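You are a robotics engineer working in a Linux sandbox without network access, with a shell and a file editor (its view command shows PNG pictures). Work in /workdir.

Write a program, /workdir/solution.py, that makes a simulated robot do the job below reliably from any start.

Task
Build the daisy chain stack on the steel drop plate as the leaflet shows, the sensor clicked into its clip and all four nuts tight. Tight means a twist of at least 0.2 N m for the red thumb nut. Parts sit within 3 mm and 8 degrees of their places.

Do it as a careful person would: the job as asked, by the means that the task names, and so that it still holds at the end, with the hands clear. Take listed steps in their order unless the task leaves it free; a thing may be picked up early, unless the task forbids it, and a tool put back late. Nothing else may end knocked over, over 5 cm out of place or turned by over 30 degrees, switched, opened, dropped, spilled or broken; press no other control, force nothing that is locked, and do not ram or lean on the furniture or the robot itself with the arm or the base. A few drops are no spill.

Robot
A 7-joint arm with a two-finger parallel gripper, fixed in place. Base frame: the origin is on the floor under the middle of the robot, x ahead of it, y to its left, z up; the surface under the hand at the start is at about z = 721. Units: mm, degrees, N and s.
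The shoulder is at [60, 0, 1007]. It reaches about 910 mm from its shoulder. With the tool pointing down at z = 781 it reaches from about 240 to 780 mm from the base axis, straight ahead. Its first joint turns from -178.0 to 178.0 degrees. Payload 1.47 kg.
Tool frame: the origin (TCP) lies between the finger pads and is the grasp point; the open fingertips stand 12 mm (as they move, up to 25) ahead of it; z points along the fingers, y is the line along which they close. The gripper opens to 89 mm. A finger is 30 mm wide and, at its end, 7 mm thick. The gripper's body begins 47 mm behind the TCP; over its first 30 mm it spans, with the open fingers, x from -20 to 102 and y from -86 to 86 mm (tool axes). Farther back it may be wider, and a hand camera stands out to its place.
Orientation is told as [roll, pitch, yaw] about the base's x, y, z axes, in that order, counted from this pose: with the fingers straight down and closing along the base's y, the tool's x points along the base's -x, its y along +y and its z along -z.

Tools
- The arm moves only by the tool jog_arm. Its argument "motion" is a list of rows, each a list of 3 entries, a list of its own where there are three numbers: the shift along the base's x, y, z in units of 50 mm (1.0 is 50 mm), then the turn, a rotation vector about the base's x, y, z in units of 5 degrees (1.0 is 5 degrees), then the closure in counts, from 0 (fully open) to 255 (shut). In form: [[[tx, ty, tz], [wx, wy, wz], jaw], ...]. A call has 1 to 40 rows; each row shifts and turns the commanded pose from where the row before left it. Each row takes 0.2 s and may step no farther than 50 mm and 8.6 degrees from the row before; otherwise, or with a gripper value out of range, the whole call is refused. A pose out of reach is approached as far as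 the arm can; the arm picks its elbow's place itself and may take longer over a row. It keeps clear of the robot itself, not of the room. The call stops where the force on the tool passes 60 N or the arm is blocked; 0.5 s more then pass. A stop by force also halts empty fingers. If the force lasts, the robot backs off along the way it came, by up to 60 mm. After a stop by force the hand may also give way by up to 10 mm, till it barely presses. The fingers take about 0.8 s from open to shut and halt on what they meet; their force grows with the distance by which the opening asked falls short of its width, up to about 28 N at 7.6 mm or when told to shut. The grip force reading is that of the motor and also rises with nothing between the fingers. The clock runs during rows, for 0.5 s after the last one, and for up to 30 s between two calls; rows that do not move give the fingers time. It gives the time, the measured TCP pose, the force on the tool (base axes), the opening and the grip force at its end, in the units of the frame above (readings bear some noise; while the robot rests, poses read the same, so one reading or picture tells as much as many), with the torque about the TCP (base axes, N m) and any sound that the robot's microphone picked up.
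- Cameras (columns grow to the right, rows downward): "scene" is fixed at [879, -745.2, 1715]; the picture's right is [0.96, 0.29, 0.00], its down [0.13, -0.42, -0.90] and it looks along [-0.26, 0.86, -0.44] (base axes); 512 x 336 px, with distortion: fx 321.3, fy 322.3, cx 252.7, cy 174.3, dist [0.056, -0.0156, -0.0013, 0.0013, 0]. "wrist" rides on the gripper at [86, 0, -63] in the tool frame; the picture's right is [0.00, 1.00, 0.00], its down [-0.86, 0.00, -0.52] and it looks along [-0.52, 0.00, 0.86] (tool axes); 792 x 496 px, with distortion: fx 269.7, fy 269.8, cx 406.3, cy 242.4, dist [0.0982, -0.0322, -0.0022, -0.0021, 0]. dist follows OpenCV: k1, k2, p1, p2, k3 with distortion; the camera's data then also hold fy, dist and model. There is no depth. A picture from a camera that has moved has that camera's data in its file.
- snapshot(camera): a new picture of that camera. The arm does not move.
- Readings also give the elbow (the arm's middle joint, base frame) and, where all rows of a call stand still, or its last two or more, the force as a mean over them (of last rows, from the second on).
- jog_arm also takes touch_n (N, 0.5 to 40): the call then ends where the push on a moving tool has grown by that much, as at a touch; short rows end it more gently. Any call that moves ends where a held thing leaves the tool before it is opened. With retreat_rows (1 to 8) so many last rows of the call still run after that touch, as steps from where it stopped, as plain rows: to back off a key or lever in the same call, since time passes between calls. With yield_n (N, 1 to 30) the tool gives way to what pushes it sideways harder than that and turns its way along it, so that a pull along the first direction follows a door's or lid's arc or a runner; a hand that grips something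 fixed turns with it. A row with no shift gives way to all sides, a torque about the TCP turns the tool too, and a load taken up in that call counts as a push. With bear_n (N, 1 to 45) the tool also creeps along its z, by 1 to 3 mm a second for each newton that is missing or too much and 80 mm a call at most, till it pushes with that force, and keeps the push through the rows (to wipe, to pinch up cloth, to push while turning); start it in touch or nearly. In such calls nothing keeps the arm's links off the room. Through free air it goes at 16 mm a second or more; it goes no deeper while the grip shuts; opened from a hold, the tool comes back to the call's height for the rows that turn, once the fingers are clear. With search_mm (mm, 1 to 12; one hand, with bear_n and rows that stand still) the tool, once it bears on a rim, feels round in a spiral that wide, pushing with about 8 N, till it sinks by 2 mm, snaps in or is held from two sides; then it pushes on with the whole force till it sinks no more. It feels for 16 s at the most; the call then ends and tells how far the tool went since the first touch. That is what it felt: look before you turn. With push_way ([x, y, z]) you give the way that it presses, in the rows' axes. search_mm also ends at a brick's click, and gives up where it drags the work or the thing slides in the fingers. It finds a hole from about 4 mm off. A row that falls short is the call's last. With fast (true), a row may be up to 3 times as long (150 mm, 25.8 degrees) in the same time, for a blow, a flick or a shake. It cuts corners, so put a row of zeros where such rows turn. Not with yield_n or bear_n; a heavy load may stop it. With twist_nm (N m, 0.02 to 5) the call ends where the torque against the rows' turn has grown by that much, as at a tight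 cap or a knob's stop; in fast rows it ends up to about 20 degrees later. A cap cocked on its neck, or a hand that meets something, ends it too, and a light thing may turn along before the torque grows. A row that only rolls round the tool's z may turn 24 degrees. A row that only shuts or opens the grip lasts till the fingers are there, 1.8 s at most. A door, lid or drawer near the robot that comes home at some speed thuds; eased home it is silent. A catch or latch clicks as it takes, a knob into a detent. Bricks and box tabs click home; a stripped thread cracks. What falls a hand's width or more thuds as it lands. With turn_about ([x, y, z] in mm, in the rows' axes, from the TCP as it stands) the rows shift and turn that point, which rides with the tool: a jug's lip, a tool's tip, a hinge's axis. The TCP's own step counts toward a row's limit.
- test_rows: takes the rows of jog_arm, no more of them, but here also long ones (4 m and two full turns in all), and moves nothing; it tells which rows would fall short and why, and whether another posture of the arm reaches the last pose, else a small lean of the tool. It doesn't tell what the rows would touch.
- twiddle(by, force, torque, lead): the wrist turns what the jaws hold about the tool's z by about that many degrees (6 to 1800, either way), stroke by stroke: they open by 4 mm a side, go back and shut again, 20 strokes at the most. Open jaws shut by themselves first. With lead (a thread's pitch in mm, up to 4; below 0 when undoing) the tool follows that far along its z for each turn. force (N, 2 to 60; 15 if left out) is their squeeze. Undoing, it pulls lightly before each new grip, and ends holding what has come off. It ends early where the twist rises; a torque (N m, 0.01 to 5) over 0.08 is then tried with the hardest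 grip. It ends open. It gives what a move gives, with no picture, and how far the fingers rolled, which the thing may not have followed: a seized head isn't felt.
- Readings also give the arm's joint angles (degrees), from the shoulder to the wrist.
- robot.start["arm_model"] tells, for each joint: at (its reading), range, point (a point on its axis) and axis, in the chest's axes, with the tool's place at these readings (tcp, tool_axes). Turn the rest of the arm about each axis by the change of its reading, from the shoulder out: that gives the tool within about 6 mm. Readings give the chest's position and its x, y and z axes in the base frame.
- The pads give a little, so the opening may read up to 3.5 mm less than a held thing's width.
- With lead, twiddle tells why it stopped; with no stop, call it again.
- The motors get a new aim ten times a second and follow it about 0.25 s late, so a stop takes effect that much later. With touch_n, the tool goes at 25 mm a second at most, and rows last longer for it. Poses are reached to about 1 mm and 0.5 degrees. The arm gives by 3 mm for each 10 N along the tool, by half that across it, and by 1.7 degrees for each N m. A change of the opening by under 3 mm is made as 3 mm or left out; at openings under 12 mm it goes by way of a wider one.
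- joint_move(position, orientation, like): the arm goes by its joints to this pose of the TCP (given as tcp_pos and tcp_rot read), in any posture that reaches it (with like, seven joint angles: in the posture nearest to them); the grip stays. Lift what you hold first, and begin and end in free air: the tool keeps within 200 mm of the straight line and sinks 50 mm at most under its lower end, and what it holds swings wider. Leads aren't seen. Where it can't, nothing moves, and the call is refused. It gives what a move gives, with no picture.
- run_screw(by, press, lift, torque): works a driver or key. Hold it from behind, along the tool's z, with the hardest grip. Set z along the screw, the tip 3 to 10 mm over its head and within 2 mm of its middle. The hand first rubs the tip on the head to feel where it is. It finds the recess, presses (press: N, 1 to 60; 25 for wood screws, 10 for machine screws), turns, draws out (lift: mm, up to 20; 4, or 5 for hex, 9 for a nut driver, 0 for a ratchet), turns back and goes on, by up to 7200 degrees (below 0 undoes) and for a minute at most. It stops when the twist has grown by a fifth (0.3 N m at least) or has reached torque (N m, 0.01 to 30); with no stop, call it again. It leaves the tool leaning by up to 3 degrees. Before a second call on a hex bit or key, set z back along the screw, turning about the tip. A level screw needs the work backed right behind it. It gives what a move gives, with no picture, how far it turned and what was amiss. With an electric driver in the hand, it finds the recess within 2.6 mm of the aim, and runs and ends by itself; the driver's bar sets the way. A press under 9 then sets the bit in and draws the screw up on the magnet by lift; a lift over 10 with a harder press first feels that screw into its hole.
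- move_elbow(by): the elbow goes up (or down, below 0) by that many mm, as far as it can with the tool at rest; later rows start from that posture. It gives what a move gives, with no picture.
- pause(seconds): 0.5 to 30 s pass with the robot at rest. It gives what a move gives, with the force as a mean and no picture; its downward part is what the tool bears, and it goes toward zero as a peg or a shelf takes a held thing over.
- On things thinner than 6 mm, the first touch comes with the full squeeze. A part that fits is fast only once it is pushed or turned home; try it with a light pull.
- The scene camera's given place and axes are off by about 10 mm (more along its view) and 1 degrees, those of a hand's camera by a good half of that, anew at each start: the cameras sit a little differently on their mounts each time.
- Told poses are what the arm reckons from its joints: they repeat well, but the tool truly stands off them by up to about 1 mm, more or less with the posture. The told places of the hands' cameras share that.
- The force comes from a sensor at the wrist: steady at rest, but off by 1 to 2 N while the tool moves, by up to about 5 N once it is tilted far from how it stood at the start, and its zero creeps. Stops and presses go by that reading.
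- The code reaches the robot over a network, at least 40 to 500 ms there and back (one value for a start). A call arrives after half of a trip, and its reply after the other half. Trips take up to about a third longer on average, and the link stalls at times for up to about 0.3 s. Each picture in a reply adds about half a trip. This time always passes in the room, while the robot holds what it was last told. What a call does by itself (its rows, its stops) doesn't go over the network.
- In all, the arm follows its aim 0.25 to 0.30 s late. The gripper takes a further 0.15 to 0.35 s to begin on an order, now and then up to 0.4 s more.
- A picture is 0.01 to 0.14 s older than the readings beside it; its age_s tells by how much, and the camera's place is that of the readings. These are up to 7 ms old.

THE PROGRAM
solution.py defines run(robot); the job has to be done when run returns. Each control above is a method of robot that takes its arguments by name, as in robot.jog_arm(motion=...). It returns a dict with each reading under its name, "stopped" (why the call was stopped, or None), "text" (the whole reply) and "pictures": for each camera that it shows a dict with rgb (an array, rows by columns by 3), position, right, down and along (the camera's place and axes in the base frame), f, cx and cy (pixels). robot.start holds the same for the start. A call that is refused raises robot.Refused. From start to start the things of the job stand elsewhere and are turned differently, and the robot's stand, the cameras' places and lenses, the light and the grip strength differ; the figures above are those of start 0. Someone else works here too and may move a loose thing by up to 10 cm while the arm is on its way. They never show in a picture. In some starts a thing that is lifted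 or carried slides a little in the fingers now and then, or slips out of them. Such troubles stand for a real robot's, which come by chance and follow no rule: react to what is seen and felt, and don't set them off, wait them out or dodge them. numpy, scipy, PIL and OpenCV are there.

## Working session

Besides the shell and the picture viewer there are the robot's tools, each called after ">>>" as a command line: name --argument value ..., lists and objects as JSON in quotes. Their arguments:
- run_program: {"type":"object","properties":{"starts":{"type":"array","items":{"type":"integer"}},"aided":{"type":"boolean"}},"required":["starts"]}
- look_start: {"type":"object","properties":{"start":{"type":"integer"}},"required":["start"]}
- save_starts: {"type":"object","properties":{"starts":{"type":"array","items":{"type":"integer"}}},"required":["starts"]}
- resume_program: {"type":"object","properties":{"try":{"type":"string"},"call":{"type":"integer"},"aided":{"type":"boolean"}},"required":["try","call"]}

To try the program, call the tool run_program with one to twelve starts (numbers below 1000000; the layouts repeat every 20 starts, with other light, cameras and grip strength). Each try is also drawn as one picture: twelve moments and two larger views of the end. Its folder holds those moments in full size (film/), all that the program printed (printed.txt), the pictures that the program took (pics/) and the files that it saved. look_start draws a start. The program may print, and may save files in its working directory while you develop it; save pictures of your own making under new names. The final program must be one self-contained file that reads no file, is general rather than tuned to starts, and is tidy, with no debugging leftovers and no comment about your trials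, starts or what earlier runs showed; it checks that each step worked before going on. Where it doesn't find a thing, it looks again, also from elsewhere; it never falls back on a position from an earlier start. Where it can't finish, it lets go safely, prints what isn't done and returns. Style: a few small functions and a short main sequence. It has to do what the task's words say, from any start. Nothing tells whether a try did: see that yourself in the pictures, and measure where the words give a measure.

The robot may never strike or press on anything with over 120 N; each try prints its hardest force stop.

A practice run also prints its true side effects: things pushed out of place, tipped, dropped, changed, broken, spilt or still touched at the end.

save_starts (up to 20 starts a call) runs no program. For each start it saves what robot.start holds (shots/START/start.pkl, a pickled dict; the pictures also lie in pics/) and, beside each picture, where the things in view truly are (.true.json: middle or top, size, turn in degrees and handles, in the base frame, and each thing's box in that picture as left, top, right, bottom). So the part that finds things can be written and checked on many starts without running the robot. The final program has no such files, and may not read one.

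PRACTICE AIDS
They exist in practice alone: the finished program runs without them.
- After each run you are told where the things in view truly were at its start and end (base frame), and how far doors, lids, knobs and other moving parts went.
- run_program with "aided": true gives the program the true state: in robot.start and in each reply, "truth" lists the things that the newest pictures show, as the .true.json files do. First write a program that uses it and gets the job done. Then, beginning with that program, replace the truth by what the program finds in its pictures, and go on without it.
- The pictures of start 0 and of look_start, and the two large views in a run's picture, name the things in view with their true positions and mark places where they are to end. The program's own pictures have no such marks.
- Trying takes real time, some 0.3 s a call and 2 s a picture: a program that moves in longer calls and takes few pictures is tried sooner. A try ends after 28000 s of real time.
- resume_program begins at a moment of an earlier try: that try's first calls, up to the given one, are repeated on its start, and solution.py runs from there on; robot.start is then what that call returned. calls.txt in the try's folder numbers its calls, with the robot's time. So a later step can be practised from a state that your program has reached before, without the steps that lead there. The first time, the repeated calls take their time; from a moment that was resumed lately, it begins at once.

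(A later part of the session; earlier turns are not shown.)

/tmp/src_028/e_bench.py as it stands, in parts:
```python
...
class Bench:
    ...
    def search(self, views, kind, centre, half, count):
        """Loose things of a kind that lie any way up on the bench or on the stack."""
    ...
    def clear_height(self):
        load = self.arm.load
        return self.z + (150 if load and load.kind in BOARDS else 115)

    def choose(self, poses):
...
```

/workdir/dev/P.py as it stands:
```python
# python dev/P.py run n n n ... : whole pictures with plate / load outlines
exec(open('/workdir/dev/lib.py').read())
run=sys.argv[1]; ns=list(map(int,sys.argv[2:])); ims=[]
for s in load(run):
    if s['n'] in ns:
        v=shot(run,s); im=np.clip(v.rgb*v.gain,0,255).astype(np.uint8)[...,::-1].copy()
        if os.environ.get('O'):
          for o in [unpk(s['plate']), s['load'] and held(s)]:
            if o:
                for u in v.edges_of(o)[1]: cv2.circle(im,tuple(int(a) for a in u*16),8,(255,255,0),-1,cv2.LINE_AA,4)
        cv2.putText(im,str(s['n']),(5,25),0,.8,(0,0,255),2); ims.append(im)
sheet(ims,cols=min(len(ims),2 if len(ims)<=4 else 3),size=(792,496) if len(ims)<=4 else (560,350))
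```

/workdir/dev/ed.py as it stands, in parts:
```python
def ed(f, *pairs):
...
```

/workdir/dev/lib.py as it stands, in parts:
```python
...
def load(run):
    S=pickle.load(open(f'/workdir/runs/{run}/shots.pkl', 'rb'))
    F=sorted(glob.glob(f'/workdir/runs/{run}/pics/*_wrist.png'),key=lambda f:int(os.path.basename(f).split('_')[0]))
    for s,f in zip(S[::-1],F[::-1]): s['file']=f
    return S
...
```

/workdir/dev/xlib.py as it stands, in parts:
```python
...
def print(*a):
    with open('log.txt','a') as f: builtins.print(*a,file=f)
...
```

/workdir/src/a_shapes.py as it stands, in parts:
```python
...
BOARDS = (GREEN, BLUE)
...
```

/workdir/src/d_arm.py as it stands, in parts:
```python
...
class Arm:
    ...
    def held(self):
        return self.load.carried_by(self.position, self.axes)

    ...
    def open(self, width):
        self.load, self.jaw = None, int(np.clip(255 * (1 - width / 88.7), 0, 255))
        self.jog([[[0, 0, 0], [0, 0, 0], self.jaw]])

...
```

```bash
cd /workdir && W=230 dev/L 033_start38 395 452; python dev/P.py 033_start38 407 410 412 415 420 422 2>&1 | tail -3
```

```text
399 690 > look_closely.search.find green board: green [103.51 586.39 718.76] yaw -8.8 tilt 0.0/76 s=0.72
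401 695 grasp.open [147.9 573.5 833.1] [-0.2 4.8 -94.3] F [0.2 -1.1 -0.5] w 29.0 J7 4 
402 699 grasp.travel [102.9 587.4 832.6] [-0.2 0.0 171.3] F [0.2 -1.3 -0.2] w 29.0 J7 98 
403 702 grasp.travel {touch_n: 8} [102.8 587.4 776.0] [-0.3 0.0 171.3] F [0.1 -1.4 -0.4] w 29.0 J7 98 
404 702 > grasp.rate green [103.99 586.55 718.76] yaw -8.8 tilt 0.0/141 s=0.66 loc [-210.08 -79.22 0.86]
405 705 grasp {touch_n: 4} [103.9 587.3 748.8] [-0.3 0.0 171.3] F [-0.4 -0.9 -0.5] w 29.0 J7 98 
406 707 grasp.shut.open [103.9 587.1 748.7] [-0.3 0.0 171.3] F [0.1 -1.2 0.2] w 13.2 J7 98 
407 707 > sight_load 0.1
412 714 > line_up.follow_plate steel [309.84 496.31 717.9 ] yaw -44.8 tilt 0.0/-9 s=0.44 match 0.44
413 716 line_up.travel [298.4 507.9 867.4] [0.0 0.0 135.7] F [0.9 -1.4 -0.8] w 12.9 J7 108 foot [-16.08 0.86 119.56] 
414 719 line_up.travel {touch_n: 8} [297.2 507.6 822.6] [0.0 -0.1 135.7] F [0.5 -0.7 -0.8] w 12.9 J7 108 foot [-16.78 -0.2 74.76] 
415 719 > line_up.sight_load -3.7
415 719 MISHAP line_up the green board has slid in the fingers
416 724 recover.feel {touch_n: 9} [298.4 508.4 867.8] [-0.1 -0.1 135.8] F [0.1 -1.2 -0.7] w 12.9 J7 108 foot [-16.49 1.27 119.96] 
418 729 recover.set_down.travel [127.6 572.4 867.4] [-0.2 -0.3 -96.4] F [0.2 -1.2 -0.9] w 12.9 J7 6 foot [-183.42 -72.82 119.56] 
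419 735 recover.set_down.travel {touch_n: 8} [128.1 572.6 761.6] [-0.2 -0.3 -96.5] F [0.4 -1.2 -1.2] w 12.9 J7 8 foot [-183.2 -72.33 13.76] 
420 737 recover.set_down.feel {touch_n: 3} [128.0 572.4 756.6] [-0.2 0.1 -96.5] F [0.1 -1.1 0.1] w 12.9 J7 8 foot [-183.26 -72.38 8.76] STOP 7: touch
421 738 recover.set_down.open [128.1 572.4 756.5] [-0.2 0.1 -96.5] F [0.2 -1.2 -0.7] w 29.0 J7 8 
427 746 > on_seat.follow_plate steel [309.54 495.78 717.9 ] yaw -44.4 tilt 0.0/-4 s=0.39 match 0.39
427 746 > on_seat.rate green [298.22 507. 743.71] yaw -44.3 tilt 0.0/-5 s=0.00 loc [-15.94 0.1 25.81]
432 752 > look_closely.search.find green board: green [128.01 572.93 719.16] yaw 83.5 tilt 0.0/-91 s=0.71
434 756 grasp.open [172.2 560.4 835.4] [0.1 3.0 -96.8] F [0.6 -0.8 -0.7] w 28.7 J7 2 
435 757 grasp.travel [129.1 573.1 833.5] [0.3 0.5 -96.9] F [0.5 -1.0 -0.4] w 28.7 J7 8 
436 760 grasp.travel {touch_n: 8} [128.4 573.2 778.4] [0.2 0.4 -96.8] F [-0.4 -1.1 -0.3] w 28.7 J7 9 
437 760 > grasp.rate green [128.09 572.96 719.16] yaw 83.4 tilt 0.0/-83 s=0.69 loc [-183.69 -71.68 1.26]
438 763 grasp {touch_n: 4} [128.4 573.3 749.8] [0.2 0.3 -96.8] F [-0.3 -0.7 -0.1] w 28.7 J7 10 
439 765 grasp.shut.open [128.3 573.4 750.1] [0.2 0.3 -96.8] F [0.0 -0.9 -0.3] w 13.2 J7 10 
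440 765 > sight_load -0.2
445 774 > line_up.follow_plate steel [309.83 496.27 717.9 ] yaw -44.7 tilt 0.0/-5 s=0.47 match 0.47
446 777 line_up.travel [298.2 506.0 867.7] [0.0 0.2 135.5] F [-0.2 -0.6 -0.4] w 0.0 J7 109 foot [-15.61 -0.63 118.86] STOP 4: the held thing left the tool
446 777 MISHAP line_up.travel.__init__ the green board slipped out of the fingers
447 778 recover.let_go.open [298.5 505.7 867.6] [0.0 0.2 135.5] F [0.1 -0.8 0.0] w 26.1 J7 109 
452 783 > on_seat.follow_plate steel [309.36 496.5 717.9 ] yaw -44.5 tilt 0.0/-4 s=0.36 match 0.36
452 783 > on_seat.rate green [297.94 506.8 743.89] yaw -44.6 tilt 0.0/-4 s=0.01 loc [-15.36 -0.65 25.99]
```

```bash
cd /workdir && W=260 dev/L 033_start38 452 485 | grep ">" ; python dev/P.py 033_start38 450 452 455 457 2>&1 | tail -3; cat src/c_find.py
```

```text
452 783 > on_seat.follow_plate steel [309.36 496.5 717.9 ] yaw -44.5 tilt 0.0/-4 s=0.36 match 0.36
452 783 > on_seat.rate green [297.94 506.8 743.89] yaw -44.6 tilt 0.0/-4 s=0.01 loc [-15.36 -0.65 25.99]
457 791 > look_closely.search.find.propped_pose.refined.rate green [304.53 512.47 758.85] yaw 135.5 tilt 40.5/-134 s=0.18 loc [-14.63 8.01 40.95]
457 791 > look_closely.search.find.propped_pose.refined.rate green [304.53 512.47 758.85] yaw 135.5 tilt 40.5/-134 s=0.18 loc [-14.63 8.01 40.95]
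457 791 > look_closely.search.find.propped_pose.refined.rate green [304.53 512.47 758.86] yaw 135.5 tilt 40.5/-134 s=0.18 loc [-14.63 8.01 40.96]
457 791 > look_closely.search.find.propped_pose.refined.rate green [303.04 510.78 759.72] yaw 135.5 tilt 139.0/46 s=0.64 loc [-14.51 5.76 41.82]
457 791 > look_closely.search.find.propped_pose.refined.rate green [304.52 512.46 758.84] yaw 135.5 tilt 40.5/-134 s=0.18 loc [-14.63 8. 40.94]
457 791 > look_closely.search.find.propped_pose.refined.rate green [304.53 512.46 758.85] yaw 135.5 tilt 40.5/-134 s=0.18 loc [-14.63 8.01 40.95]
457 791 > look_closely.search.find green board: 
457 791 > look_closely.search.find.propped_pose.refined.rate green [304.53 512.47 758.85] yaw 135.5 tilt 40.5/-134 s=0.18 loc [-14.63 8.01 40.95]
457 791 > look_closely.search.find.propped_pose.refined.rate green [304.53 512.47 758.85] yaw 135.5 tilt 40.5/-134 s=0.18 loc [-14.63 8.01 40.95]
457 791 > look_closely.search.find.propped_pose.refined.rate green [304.53 512.47 758.86] yaw 135.5 tilt 40.5/-134 s=0.18 loc [-14.63 8.01 40.96]
457 791 > look_closely.search.find.propped_pose.refined.rate green [303.04 510.78 759.72] yaw 135.5 tilt 139.0/46 s=0.64 loc [-14.51 5.76 41.82]
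457 791 > look_closely.search.find.propped_pose.refined.rate green [304.52 512.46 758.84] yaw 135.5 tilt 40.5/-134 s=0.18 loc [-14.63 8. 40.94]
457 791 > look_closely.search.find.propped_pose.refined.rate green [304.53 512.46 758.85] yaw 135.5 tilt 40.5/-134 s=0.18 loc [-14.63 8.01 40.95]
457 791 > look_closely.search.find green board: 
457 791 > look_closely.rate green [297.96 506.24 717.87] yaw -0.1 tilt 1.1/-104 s=0.01 loc [-14.95 -1.03 -0.03]
481 822 > take_stock.find green board: 
481 822 > take_stock.search.find.propped_pose.refined.rate green [303.74 511.86 757.25] yaw -44.6 tilt 40.8/-134 s=0.20 loc [-14.77 7.02 39.35]
481 822 > take_stock.search.find.propped_pose.refined.rate green [303.74 511.86 757.25] yaw -44.6 tilt 40.8/-134 s=0.20 loc [-14.77 7.02 39.35]
481 822 > take_stock.search.find.propped_pose.refined.rate green [303.74 511.86 757.25] yaw -44.6 tilt 40.8/-134 s=0.20 loc [-14.77 7.02 39.35]
481 822 > take_stock.search.find.propped_pose.refined.rate green [303.74 511.86 757.25] yaw -44.6 tilt 40.8/-134 s=0.20 loc [-14.77 7.02 39.35]
481 822 > take_stock.search.find.propped_pose.refined.rate green [303.74 511.86 757.25] yaw -44.6 tilt 40.8/-134 s=0.20 loc [-14.77 7.02 39.35]
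481 822 > take_stock.search.find.propped_pose.refined.rate green [303.74 511.86 757.25] yaw -44.6 tilt 40.8/-134 s=0.20 loc [-14.77 7.02 39.35]
481 822 > take_stock.search.find.propped_pose.refined.rate green [846.85 330.03 785.96] yaw 175.1 tilt 62.6/-63 s=0.10 loc [500.2 257.7 68.06]
481 822 > take_stock.search.find.propped_pose.refined.rate green [846.67 330.12 785.82] yaw -5.3 tilt 61.9/-62 s=0.09 loc [500.01 257.65 67.92]
481 822 > take_stock.search.find.propped_pose.refined.rate green [849.26 312.51 809.37] yaw 22.7 tilt 61.6/95 s=0.00 loc [514.19 246.89 91.47]
481 822 > take_stock.search.find.propped_pose.refined.rate green [834.86 339.32 785.49] yaw -5.3 tilt 53.8/-45 s=0.07 loc [485.14 255.93 67.59]
481 822 > take_stock.search.find.propped_pose.refined.rate green [825.16 289.75 820.53] yaw 50.7 tilt 5.2/-180 s=0.10 loc [512.94 213.76 102.63]
481 822 > take_stock.search.find.propped_pose.refined.rate green [822.44 288.15 827.05] yaw 46.9 tilt 24.1/127 s=0.06 loc [512.12 210.71 109.15]
481 822 > take_stock.search.find.propped_pose.refined.rate green [491.75 764.31 717.25] yaw -148.6 tilt 41.1/31 s=0.03 loc [-57.43 318.89 -0.65]
481 822 > take_stock.search.find.propped_pose.refined.rate green [492.75 762.75 717.33] yaw 30.1 tilt 41.1/31 s=0.03 loc [-55.62 318.47 -0.57]
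481 822 > take_stock.search.find.propped_pose.refined.rate green [484.84 742.81 718.42] yaw -143.9 tilt 47.2/31 s=0.03 loc [-47.3 298.71 0.52]
481 822 > take_stock.search.find.propped_pose.refined.rate green [484.86 742.7 718.5 ] yaw 35.3 tilt 47.2/32 s=0.04 loc [-47.21 298.64 0.6 ]
481 822 > take_stock.search.find.propped_pose.refined.rate green [481.99 758.42 707.3 ] yaw -153.4 tilt 46.3/34 s=0.02 loc [-60.27 307.85 -10.6 ]
481 822 > take_stock.search.find.propped_pose.refined.rate green [481.91 758.45 707.34] yaw 26.4 tilt 46.3/34 s=0.02 loc [-60.35 307.81 -10.56]
481 822 > take_stock.search.find green board: 
# ---------------------------------------------------------------- matching models to pictures

FAINT, FAIR, GOOD, SURE = 0.18, 0.23, 0.28, 0.4  # scores of a match
HANDLED = 1.0  # the score of a part that the hand was just at


def edge_offsets(view, thing, reach):
    """For each edge point: its place, pixels per mm, the real edge's offset and a weight."""
    points, pixels, normals, rates = view.edges_of(thing)
    if len(points) < 8:
        return None
    steps = np.arange(-reach - 1, reach + 1.1, 0.5)
    across = pixels[:, None] + steps[:, None] * normals[:, None]
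    along = normals[:, None, ::-1] * [1, -1]
    profile = sum(sample(view.image, across + k * along) for k in (-1, 0, 1)) / 3
    slope, steps = np.linalg.norm(profile[:, 2:] - profile[:, :-2], axis=2), steps[2:-2]
    peak = slope[:, 1:-1] * (slope[:, 1:-1] >= np.maximum(slope[:, :-2], slope[:, 2:]))
    best, row = (np.sqrt(peak) * np.exp(-(steps / reach) ** 2)).argmax(1), np.arange(len(peak))
    a, b, c = (slope[row, best + k] for k in range(3))
    offset = steps[best] + 0.25 * np.clip((c - a) / (2 * b - a - c + 1e-6), -1, 1)
    weight = peak[row, best] ** 2 / (b ** 2 + 144) / (1 + (4 * offset / reach) ** 2)
    return points, np.einsum("ni,nij->nj", normals, rates), offset, weight


def fit(views, things, spread, reaches=(4, 3, 2, 2), mount=None):
    """Moves the things onto the edges in the views; refines the mount, too, if one is given.

    spread tells how far they may plausibly shift along and turn about the base axes.
    """
    spreads = np.r_[np.tile(spread, len(things)), MOUNT_SPREAD * (mount is not None)] + 1e-4
    per_degree = np.array([1, 1, 1, *np.radians([1, 1, 1])])
    total = np.zeros(len(spreads))
    for reach in reaches:
        normal = np.diag(spreads ** -2.0)
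        pull = -normal @ total
        for (i, thing), view in product(enumerate(things), views):
            if edges := edge_offsets(view, thing, reach):
                points, rate, offset, weight = edges
                own = np.c_[rate, np.cross(points - thing.middle, rate)]
                camera = -np.c_[rate @ view.axes, np.cross(points - view.eye, rate) @ view.axes]
                jacobian = np.c_[own * per_degree, camera * per_degree]
                slots = np.r_[6 * i:6 * i + 6, -6:0]
                normal[np.ix_(slots, slots)] += jacobian.T @ (jacobian * weight[:, None])
                pull[slots] += jacobian.T @ (weight * offset)
        step = np.linalg.solve(normal, pull)
        total += step
        for thing, move in zip(things, step.reshape(-1, 6)):
            middle = thing.middle + move[:3]
            thing.axes = spin(move[3:]) @ thing.axes
            thing.foot = thing.foot + middle - thing.middle
        if mount is not None:
            mount += step[-6:]
            for view in views:
                view.correct(mount)


def edge_match(views, thing, shifts=np.zeros((1, 3))):
    """How well the thing's outline lies on real edges (0 to 1), for each shift of it."""
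    total, count = np.zeros(len(shifts)), 20
    for view in views:
        _, pixels, normals, rates = view.edges_of(thing)
        if len(pixels):
            doubled = np.c_[normals[:, 0] ** 2 - normals[:, 1] ** 2, 2 * normals.prod(1)]
            grain = sample(view.grain, pixels + (rates @ shifts.T).transpose(2, 0, 1))
            total += grain.reshape(len(shifts), -1) @ doubled.ravel() / 1000
            count += len(pixels)
    return total / count


def colour_match(views, points, hue):
    """The share of the points that show the hue."""
    share = from_above(views, points, lambda view: view.coloured(hue))
    return share.mean() if share.count() else 0.0


def brightness(views, points):
    """How much red light each of the points shows in each view."""
    return from_above(views, points, lambda view: view.image[..., 0])


def lettering(views, board):
    """How much fine detail shows where the board has its label; glare has none."""
    label = [[(x, y, 1.6) for x in range(-18, 19)] for y in (-34.5, -33.5, -32.5)]
    return abs(np.diff(brightness(views, board.at(label)), 2)).mean()


def rate(views, thing):
    """Scores the thing by its outline and its colour."""
    colour = colour_match(views, thing.at(filling(thing.kind.solids[0])), thing.kind.hue)
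    thing.score = edge_match(views, thing)[0] * min(1.0, colour / (0.4 if thing.kind.hue else 0.7))
    return thing.score


def best_pose(views, poses, half, step, plane=np.eye(3)):
    """The best match among the poses, each shifted about along the plane's first two axes."""
    shifts = grid(np.zeros(3), half, step).reshape(-1, 3) @ plane.T
    scores = np.array([edge_match(views, pose, shifts) for pose in poses])
    pose, shift = np.unravel_index(scores.argmax(), scores.shape)
    return replace(poses[pose], foot=poses[pose].foot + shifts[shift], score=scores.max())


def resting_poses(kind, spot, tumbled):
    """The ways a thing may rest at a spot of the bench."""
    if kind is CLIP or kind in BOARDS:
        yaws = range(0, 90, 10) if kind is CLIP else range(0, 180, 3)
        return [Thing(kind, turn("z", yaw), spot) for yaw in yaws]
    turns = [(0, yaw) for yaw in (range(0, 90, 15) if kind is SENSOR else [0])]
    if tumbled or kind is SENSOR:
        turns += product([90], range(0, 360 if kind in (SENSOR, NUT) else 180, 15))
    if tumbled and kind is NUT:
        turns += [(180, 0), *product([42], range(0, 360, 15))]
    poses, centre = [], np.mean(kind.solids[0][3:5])
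    for (tilt, yaw), level in product(turns, (0, 6, PLATE_TOP) if tumbled else (0, 6)):
        axes = turn("yz", [tilt, yaw])
        lowest = min(axes[2] @ [half, 0, z - centre]
                     for *_, low, high, half, _ in kind.solids for z in (low, high))
        poses.append(Thing(kind, axes, spot + UP * (level - lowest) - axes[:, 2] * centre))
    return poses


def likely_spots(views, kind, centre, half, count):
    """Spots of the bench over which something of the kind's colour and size shows."""
    step = 2.0
    _, _, _, low, high, size, _ = kind.solids[0]
    points = grid(centre, half, step)
    layer = (lambda view: view.coloured(kind.hue)) if kind.hue else (lambda view: view.glints)
    seen = from_above(views, points + UP * (low + high) / 2, layer)
    share = np.float32(seen.sum(0).filled(0) / (seen.count(0) + 0.5))
    near, wide = (cv2.GaussianBlur(share, (0, 0), k * size / step) for k in (0.75, 1.5))
    blob = near if kind in BOARDS else wide if kind is CLIP else near - wide
    peaks = (blob == ndimage.maximum_filter(blob, 7)) & (blob > 0.005)
    return points[peaks][np.argsort(-blob[peaks])[:count]]


def turn_right_way(views, thing):
    """Settles which end of a sensor has the stud and which side of a board the label."""
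    if thing.kind is SENSOR and thing.axes[2, 2] < 0.7:
        other = replace(thing, axes=thing.axes @ turn("x", 180), foot=thing.at(UP * 20))
        stud = filling(SENSOR.solids[1])
        return max(thing, other, key=lambda pose: colour_match(views, pose.at(stud), GOLD))
    if thing.kind in BOARDS:
        other = replace(thing, axes=thing.axes @ turn("z", 180))
        return max(thing, other, key=lambda pose: lettering(views, pose))
    return thing


def propped_pose(views, board):
    """The pose of a board that lies on something: it spans its patch of colour in each view."""
    ways = np.array([turn("z", angle)[:2, 0] for angle in range(0, 360, 10)]).T
    corners, spans = np.array([*product((-66, 66), (-38.5, 38.5), [1])]), []
    for view in views:
        patches, _ = ndimage.label(view.coloured(board.kind.hue))
        hit = sample(np.float32(patches), view.project(grid(board.foot, 60, 4)).round())
        patch = np.bincount(np.int32(hit.ravel()), minlength=2)[1:].argmax() + 1
        pixels = np.argwhere(patches == min(patch, patches.max()))[:, ::-1]
        tips = pixels[(pixels @ ways).argmax(0)]
        spans.append(np.where(view.shows(tips), (tips * ways.T).sum(1), np.nan))

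    def pose(move):
        return replace(board, axes=spin(move[3:]) @ board.axes, foot=board.foot + move[:3])

    def misses(move):
        reached = [(view.project(pose(move).at(corners)) @ ways).max(0) for view in views]
        return np.nan_to_num(np.subtract(reached, spans)).ravel() / 3

    def refined(move):
        rough = pose(move)
        poses = [replace(rough, foot=rough.at(UP * lift)) for lift in range(-6, 7, 2)]
        fit(views, [best := best_pose(views, poses, 6, 1, rough.axes)], [3] * 6, (6, 4, 4, 3, 2, 2))
        return replace(best, score=rate(views, best) * min(0.9, 2.5 * best.axes[2, 2]))

    tries = [least_squares(misses, [0, 0, 30, *turns], loss="cauchy", max_nfev=60)
             for turns in product((-15, 15), (-15, 15), (-60, 0, 60))]
    poses = [refined(result.x) for result in sorted(tries, key=lambda result: result.cost)[:6]]
    return turn_right_way(views, max(poses, key=lambda thing: thing.score))


def has_lead(view, thing):
    """Does the thing's colour run on far beyond it, as it does along a plug's lead?"""
    seen = sample(view.coloured(thing.kind.hue), view.project(grid(thing.middle, 32, 1)))
    patches, _ = ndimage.label(seen, np.ones((3, 3)))
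    return patches[29:36, 29:36].max() in np.r_[patches[[0, -1]], patches.T[[0, -1]]]


def least_score(views, thing):
    """What a match must score: plugs and the leaflet's pictures look much like fallen parts."""
    if thing.upright or thing.kind is SENSOR:
        return GOOD
    if thing.kind in BOARDS:
        return 0.45
    if thing.kind is SILVER:
        like_a_plug = brightness(views, thing.at(filling(SILVER.solids[0]))).mean() < 83
    else:
        like_a_plug = any(has_lead(view, thing) for view in views[:2])
    return 0.54 if like_a_plug else GOOD


def distinct(things):
    """The best match of each place, the best one first."""
    things = sorted(things, key=lambda thing: -thing.score)
    return [thing for i, thing in enumerate(things) if not any(map(thing.same_as, things[:i]))]


def find(views, kind, centre, half, count, tumbled=False):
    """Things of a kind on the bench around `centre`, the best match first."""
    found = []
    for spot in likely_spots(views, kind, centre, half, count):
        near = [view for view in views if view.shows(view.project(grid(spot, 12, 6))).mean() > 0.5]
        near = sorted(near, key=lambda view: np.linalg.norm(view.eye - spot))[:4]
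        if len(near) < 2:
            continue
        slack = (15, 1.5) if kind in BOARDS else (9, 1)
        thing = best_pose(near[:3], resting_poses(kind, spot, tumbled), *slack)
        thing = turn_right_way(near, thing)
        rise = 3 * (kind is CLIP or kind in BOARDS)
        fit(near, [thing], [3, 3, rise, 0, 0, 5], (3, 2, 2))
        if rate(near, thing) < 0.55 and kind in BOARDS and tumbled:
            thing = max(thing, propped_pose(near, thing), key=lambda pose: pose.score)
        if thing.score > least_score(near, thing):
            found.append(thing)
    return distinct(found)


def settle_plate(views, poses, slack, spread):
    """The plate, fitted and scored, starting from the best of these poses."""
    plate = best_pose(views[-5:], poses, slack, 1)
    fit(views, [plate], spread)
    return replace(plate, score=edge_match(views, plate)[0])


def find_plates(views, kind, centre, half):
    """Where the plate may be, going by its clip or by the sensor in that."""
    plates = []
    for marker, level, count in ((CLIP, 0, 25), (SENSOR, PLATE_TOP, 3)):
        for found in find(views, marker, centre + UP * level, half, count)[:4]:
            turns = [turn("z", heading(found.axes[:, 1]) + side + off)
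                     for side in range(0, 360, 90) for off in range(-6, 7)]
            poses = [Thing(kind, axes, found.foot - axes @ [CLIP_X, 0, level]) for axes in turns]
            plates.append(settle_plate(views, poses, 2, [3, 3, 3, 0, 0, 2]))
    return distinct(plate for plate in plates if plate.score > GOOD)
```

View /tmp/a.png

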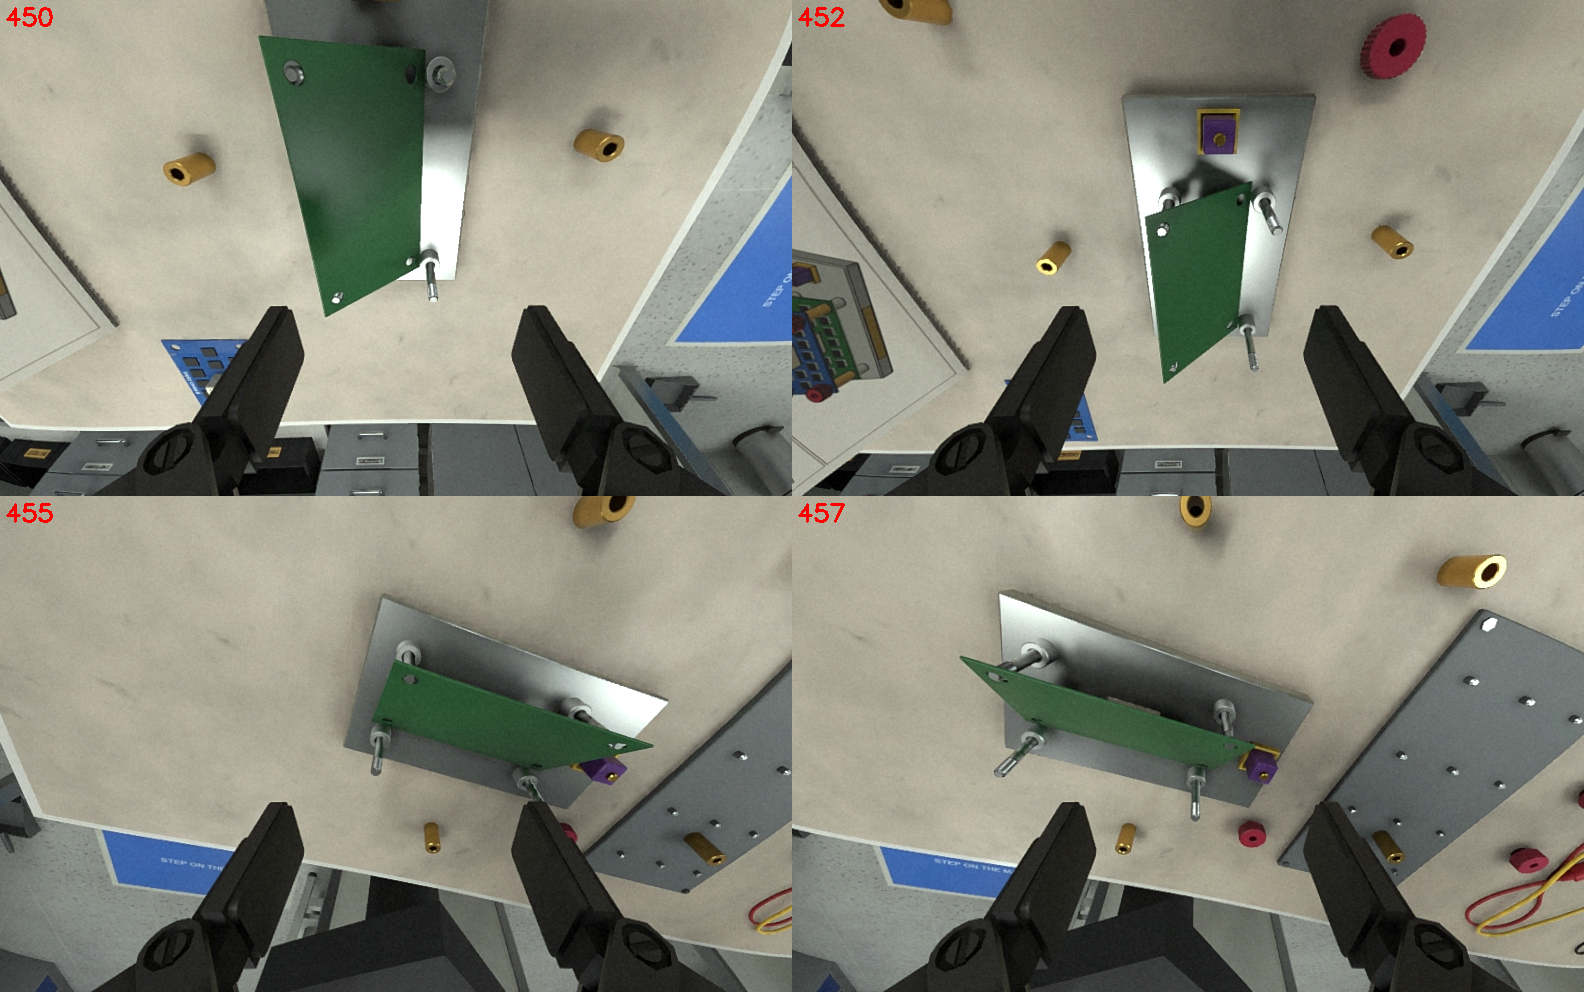

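```bash
cd /workdir && python - <<'E'
import glob,re,os,collections
C=collections.defaultdict(lambda:[0,0,0,0])
for d in sorted(glob.glob('runs/0*')):
    f=d+'/log.txt'
    if not os.path.exists(f) or int(d[5:8])<14: continue
    pend=[];inj=False
    for l in open(f):
        if 'INJECTED' in l: inj=True
        m=re.search(r'MISHAP (\S+) the (.*) slipped out',l)
        if m: pend.append((m.group(2),inj,l.split()[0],m.group(1))); inj=False
        if 'DONE' in l:
            for k,i,_,_ in pend: C[k][2*i]+=1
            pend=[]
    for k,i,n,w in pend[:-1]: C[k][2*i]+=1
    for k,i,n,w in pend[-1:]:
        C[k][2*i+1]+=1; print(d,k,'inj' if i else 'nat',n,w,open(d+'/printed.txt').read()[:60].strip())
for k,v in C.items(): print(k,'natural ok/fail',v[:2],'injected',v[2:])
print(len([d for d in glob.glob('runs/0*/log.txt') if int(d[5:8])>=14]))
E
cat src/a_shapes.py | sed -n 40,260p
```

```text
runs/016_start46 blue board inj 461 put_on.line_up.travel.move.__init__ Stopped: no loose blue board was found. Not fitted: blue boa
runs/016_start48 silver spacer nat 545 fetch.pick.rise.move.__init__ Stopped: the silver spacer has moved. Not fitted: silver spa
runs/016_start64 green board inj 334 put_on.line_up.follow_plate.look_at.travel.move.__init__ Stopped: no loose green board was found. Not fitted: green b
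runs/019_start46 green board inj 282 put_on.line_up.follow_plate.look_at.travel.move.__init__ 
runs/019_start64 silver spacer inj 307 put_on.line_up.travel.move.__init__ Stopped: it is out of reach. Not fitted: silver spacer, gree
runs/019_start65 green board inj 393 put_on.line_up.follow_plate.look_at.travel.move.__init__ 
runs/019_start69 silver spacer inj 291 put_on.line_up.follow_plate.look_at.travel.move.__init__ Stopped: the silver spacer didn't go home. Not fitted: silve
runs/020_start69 green board inj 255 put_on.line_up.follow_plate.look_at.travel.move.__init__ Stopped: something is in the hand's way. Not fitted: green b
runs/020_start72 green board inj 248 put_on.line_up.follow_plate.look_at.travel.move.__init__ Stopped: no loose green board was found. Not fitted: green b
runs/022_start74 thumb nut inj 644 put_on.line_up.follow_plate.look_at.travel.move.__init__ Stopped: the arm didn't get where it was sent. Not fitted: t
runs/022_start81 thumb nut inj 830 put_on.line_up.follow_plate.look_at.travel.move.__init__ Stopped: the arm didn't get where it was sent. Not fitted: t
runs/022_start82 thumb nut inj 491 put_on.line_up.follow_plate.look_at.travel.move.__init__ Stopped: the arm didn't get where it was sent. Not fitted: t
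runs/022_start94 thumb nut inj 680 put_on.line_up.follow_plate.look_at.travel.move.__init__ Stopped: the arm didn't get where it was sent. Not fitted: t
runs/024_start90 thumb nut inj 838 put_on.line_up.follow_plate.look_at.travel.move.__init__ Stopped: no loose thumb nut was found. Not fitted: thumb nut
runs/033_start38 green board nat 446 put_on.line_up.travel.move.__init__ Stopped: no loose green board was found. Not fitted: green b
silver spacer natural ok/fail [14, 1] injected [19, 2]
blue board natural ok/fail [6, 0] injected [15, 1]
thumb nut natural ok/fail [9, 0] injected [22, 5]
sensor natural ok/fail [12, 0] injected [12, 0]
green board natural ok/fail [3, 1] injected [17, 5]
brass spacer natural ok/fail [11, 0] injected [11, 0]
90
def nearest_turn(angle, other):
    """The angle, give or take full turns, that is nearest to the other."""
    return other + wrap(angle - other)


def angle_of(axes, others):
    return np.degrees(np.arccos(np.clip((np.trace(axes.T @ others) - 1) / 2, -1, 1)))


def heading(vector):
    return np.degrees(np.arctan2(vector[1], vector[0]))


def azimuth(point):
    return heading(point - SHOULDER)


def radius(point):
    return np.hypot(*(point - SHOULDER)[:2])


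def polar(distance, angle, z):
    return SHOULDER * [1, 1, 0] + turn("z", angle)[:, 0] * distance + UP * z


def hand(facing, lean=0.0, bank=0.0):
    """Tool axes with the camera's side toward `facing` and the fingers leaning that way."""
    return turn("yxz", [-lean, bank, facing]) @ np.diag([1.0, -1.0, -1.0])


def hand_angles(axes):
    return (wrap(heading(axes[:, 1]) + 90), heading([-axes[2, 2], axes[2, 0]]),
            -np.degrees(np.arcsin(axes[2, 1])))


def grid(centre, half, step):
    """A level square of points."""
    x, y = np.meshgrid(*[np.arange(-half, half + step / 2, step)] * 2)
    return centre + np.stack([x, y, 0 * x], -1)


def tip_reach(opening):
    """How far the fingertips stand ahead of the TCP."""
    return 25.2 - 0.0027 * (opening - 19) ** 2


def finger_points(opening):
    """Points on the finger on the tool's +y side."""
    return np.array([(x, opening / 2 + out * np.interp(back, [0, 35, 45, 57], [7, 13, 21, 33]),
                      tip_reach(opening) - back)
                     for back, x, out in product(range(0, 70, 6), range(-15, 16, 6), (0, 1))])


@cache
def hand_points(opening):
    """Points on the fingers, open and shut on a part, and on the body, camera and wrist."""
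    fingers = [finger_points(width) * [1, side, 1]
               for width in (opening, opening - GAP + 2) for side in (1, -1)]
    body = [(x, y * np.interp(-z, [40, 60], [62, 84]), z) for x, y, z in product(
        range(-20, 21, 8), np.linspace(-1, 1, 23), range(-40, -130, -8))
            if z == -40 or abs(x) == 20 or abs(y) == 1]
    camera = [*product(range(26, 104, 7), range(-56, 57, 7), [-57])]
    wrist = [(56 * np.cos(w), 56 * np.sin(w), z)
             for w in np.radians(range(0, 360, 8)) for z in range(-92, -260, -7)]
    return np.vstack([*fingers, body, camera, wrist])


# ---------------------------------------------------------------- the things

def box(x, y, low, high, length, width):
    return "box", x, y, low, high, length / 2, width / 2


def rod(x, y, low, high, diameter):
    return "rod", x, y, low, high, diameter / 2, diameter / 2


def spacer(length):
    return [rod(0, 0, 0, length, 13.8), rod(0, 0, 0, 0, 7), rod(0, 0, length, length, 7)]


@dataclass(frozen=True, eq=False)
class Kind:
    """A sort of thing. Its solids are measured from the middle of its foot."""
    name: str
    solids: list  # the first one has the colour
    hue: tuple  # range in degrees; None for bare metal
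    height: float
    grip_at: float = 0.0  # height of the point by which it is held
    covers: tuple = ()  # solids of other things that sit on it


HOLES = [(-56, 29), (56, 29), (-56, -29), (56, -29)]
CHIPS = [*product((-36, -18, 0, 18, 36), (-21, 21)), *product((-50, -31, 31, 50), (0,))]
BOARD_SOLIDS = ([box(0, 0, 0, 1.6, 132, 77), box(0, 0, 1.6, 16.6, 32, 13)]
                + [box(x, y, 2.2, 2.2, 12, 12) for x, y in CHIPS]
                + [rod(x, y, 1.6, 1.6, 8) for x, y in HOLES])
STACK_X, CLIP_X, PLATE_TOP, CLIP_TOP, POST_TOP = -16.0, 78.75, 14.0, 19.8, 60.6
POSTS = [(STACK_X + x, y) for x, y in HOLES]
CLIP_SIZES = [(PLATE_TOP, CLIP_TOP, 22.7, 22.7), (CLIP_TOP, CLIP_TOP, 18.3, 18.3)]
PLATE_SOLIDS = ([box(CLIP_X, 0, *size) for size in CLIP_SIZES]
                + [box(0, 0, PLATE_TOP, PLATE_TOP, 189, 101.5)]
                + [rod(x, y, PLATE_TOP, 58, 5.8) for x, y in POSTS]
                + [rod(x, y, POST_TOP, POST_TOP, 4.4) for x, y in POSTS])

GOLD = (25, 65)
PLATE = Kind("steel drop plate", PLATE_SOLIDS, GOLD, POST_TOP)
CLIP = Kind("clip", [box(0, 0, *size) for size in CLIP_SIZES], GOLD, CLIP_TOP)
SENSOR = Kind("sensor", [box(0, 0, 0, 20, 16, 16), rod(0, 0, 20, 24, 5.5)], (245, 315), 24, 14)
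SILVER = Kind("silver spacer", spacer(12), None, 12, 6)
BRASS = Kind("brass spacer", spacer(24), GOLD, 24, 12)
GREEN = Kind("green board", BOARD_SOLIDS, (95, 175), 16.6, 10)
BLUE = Kind("blue board", BOARD_SOLIDS, (195, 240), 16.6, 10)
NUT = Kind("thumb nut", [rod(0, 0, 5, 15, 24.2), rod(0, 0, 15, 15, 6.8), rod(0, 0, 0, 5, 13)],
           (-25, 22), 15, 9)
BOARDS = (GREEN, BLUE)


@dataclass(eq=False)
class Thing:
    kind: Kind
    axes: np.ndarray
    foot: np.ndarray
    score: float = 0.0

    def at(self, points):
        """Base-frame place of points given in the thing's own frame."""
        return self.foot + np.asarray(points) @ self.axes.T

    def local(self, points):
        return (points - self.foot) @ self.axes

    @property
    def middle(self):
        return self.at(UP * self.kind.height / 2)

    @property
    def upright(self):
        return self.axes[2, 2] > 0.97

    @property
    def up(self):
        """The way in which it is lifted off; only a board can lie propped up."""
        return self.axes[:, 2] if self.kind in BOARDS else UP

    def same_as(self, other):
        return self.kind is other.kind and np.linalg.norm(self.middle - other.middle) < 11

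    def seen_from(self, origin, axes):
        return replace(self, axes=axes.T @ self.axes, foot=(self.foot - origin) @ axes)

    def carried_by(self, origin, axes):
        return replace(self, axes=axes @ self.axes, foot=origin + axes @ self.foot)

    def distance(self, points):
        """How far each of the points is from the thing."""
        local, gaps = self.local(np.atleast_2d(points)), []
        for shape, x, y, _, high, a, b in [*self.kind.solids, *self.kind.covers]:
            off = abs(local[:, :2] - [x, y])
            side = np.hypot(*off.T) - a if shape == "rod" else np.hypot(*(off - [a, b]).clip(0).T)
            gaps.append(np.hypot(side.clip(0), (abs(local[:, 2] - high / 2) - high / 2).clip(0)))
        return np.min(gaps, 0)


def filling(solid):
    """Points spread through a solid."""
    _, x, y, low, high, a, b = solid
    ring = [(np.cos(w), np.sin(w)) for w in np.radians(np.arange(0, 360, 15))]
    return np.array([(x + 0.85 * a * c, y + 0.85 * b * s, z)
                     for c, s in ring for z in np.linspace(low, high, 4)[1:]])


def hidden(solids, points, eye):
    """Which of the points do the solids hide from the eye?"""
    covered = np.zeros(len(points), bool)
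    ray = eye - points + 1e-9
    for shape, x, y, low, high, a, b in solids:
        if high - low < 1:
            continue
        origin = points - [x, y, (low + high) / 2]
        half = np.array([a, b, (high - low) / 2]) - 0.05
        enter, leave = (-np.sign(ray) * half - origin) / ray, (np.sign(ray) * half - origin) / ray
        if shape == "rod":
            square = (ray[:, :2] ** 2).sum(1)
            nearest = -(origin * ray)[:, :2].sum(1) / square
            chord = nearest ** 2 - ((origin[:, :2] ** 2).sum(1) - half[0] ** 2) / square
            chord = np.sign(chord) * np.sqrt(abs(chord))
            enter[:, :2], leave[:, :2] = (nearest - chord)[:, None], (nearest + chord)[:, None]
        covered |= np.maximum(enter.max(1), 0) < leave.min(1)
    return covered


def segment(start, end):
    """Points along a straight edge, each with the edge's direction."""
    way = np.subtract(end, start)
    length = np.linalg.norm(way)
    along = np.linspace(1.5, length - 1.5, int(min(length / 1.5, 30)))[:, None] / length
    return np.hstack([start + along * way, 0 * along + way / length])


def outline(kind, eye, streaks=0):
    """Points on the edges and streaks of light that the eye sees, and their directions."""
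    edges = []
    for shape, x, y, low, high, a, b in kind.solids:
        levels = (low, high) if high - low > 3 else (high,)
        if shape == "box":
            corners = [(x + a, y + b), (x - a, y + b), (x - a, y - b), (x + a, y - b)]
            edges += [segment((*corners[i - 1], z), (*corners[i], z))
                      for i in range(4) for z in levels]
        else:
            w = np.linspace(0, 2 * np.pi, int(max(20, 4 * a)), endpoint=False)
            edges += [np.column_stack([x + a * np.cos(w), y + a * np.sin(w), z + 0 * w,
                                       -np.sin(w), np.cos(w), 0 * w]) for z in levels]
            side = np.arccos(a / max(a, np.hypot(eye[0] - x, eye[1] - y)))
            w = np.arctan2(eye[1] - y, eye[0] - x) + np.linspace(-side, side, 2 + streaks)
            corners = zip(x + a * np.cos(w), y + a * np.sin(w))
        if len(levels) == 2:
            edges += [segment((*corner, low), (*corner, high)) for corner in corners]
    edges = np.vstack(edges)
    edges = edges[~hidden([*kind.solids, *kind.covers], edges[:, :3], eye)]
    return edges[:, :3], edges[:, 3:]
```

```bash
cd /workdir && python - <<'E'
exec(open('dev/ed.py').read())
ed('src/e_bench.py',
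'''        load = self.arm.load
        return self.z + (150 if load and load.kind in BOARDS else 115)
''',
'''        """The height at which the hand and its load pass over the posts."""
        arm = self.arm
        tilted_board = arm.load and arm.load.kind in BOARDS and not arm.held.upright
        return self.z + (150 if tilted_board else 115)
''')
E
sed -i 's/^_CAP, _CHECK.*/_CAP, _CHECK, _DROP, _CALM, _STEPS = 3200, False, 0.25, 0.3, None; _BIAS = {GREEN: 1, BLUE: 1}/' dev/hook.py; sh dev/mk.sh; grep -n clear_height src/*.py
```

```text
src/e_bench.py:170:        if not all(within_reach(np.r_[point[:2], z], axes) for z in (point[2], self.clear_height)):
src/e_bench.py:192:    def clear_height(self):
src/e_bench.py:206:            elif self.arm.can_reach(point, axes, self.clear_height):
src/e_bench.py:212:        if self.arm.aim[2] < self.clear_height - 3:
src/e_bench.py:213:            self.arm.move(np.array([*self.arm.aim[:2], self.clear_height]), step=25)
src/e_bench.py:218:        self.arm.move(np.array([*point[:2], max(point[2], self.clear_height)]), axes)
src/e_bench.py:219:        if point[2] < self.clear_height:
src/e_bench.py:229:            self.travel(polar(radius(spot), angle, max(spot[2], self.clear_height)), axes)
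src/f_job.py:419:    if not arm.load or arm.feel(max(2, bench.clear_height - arm.aim[2]), 9, 3):
```

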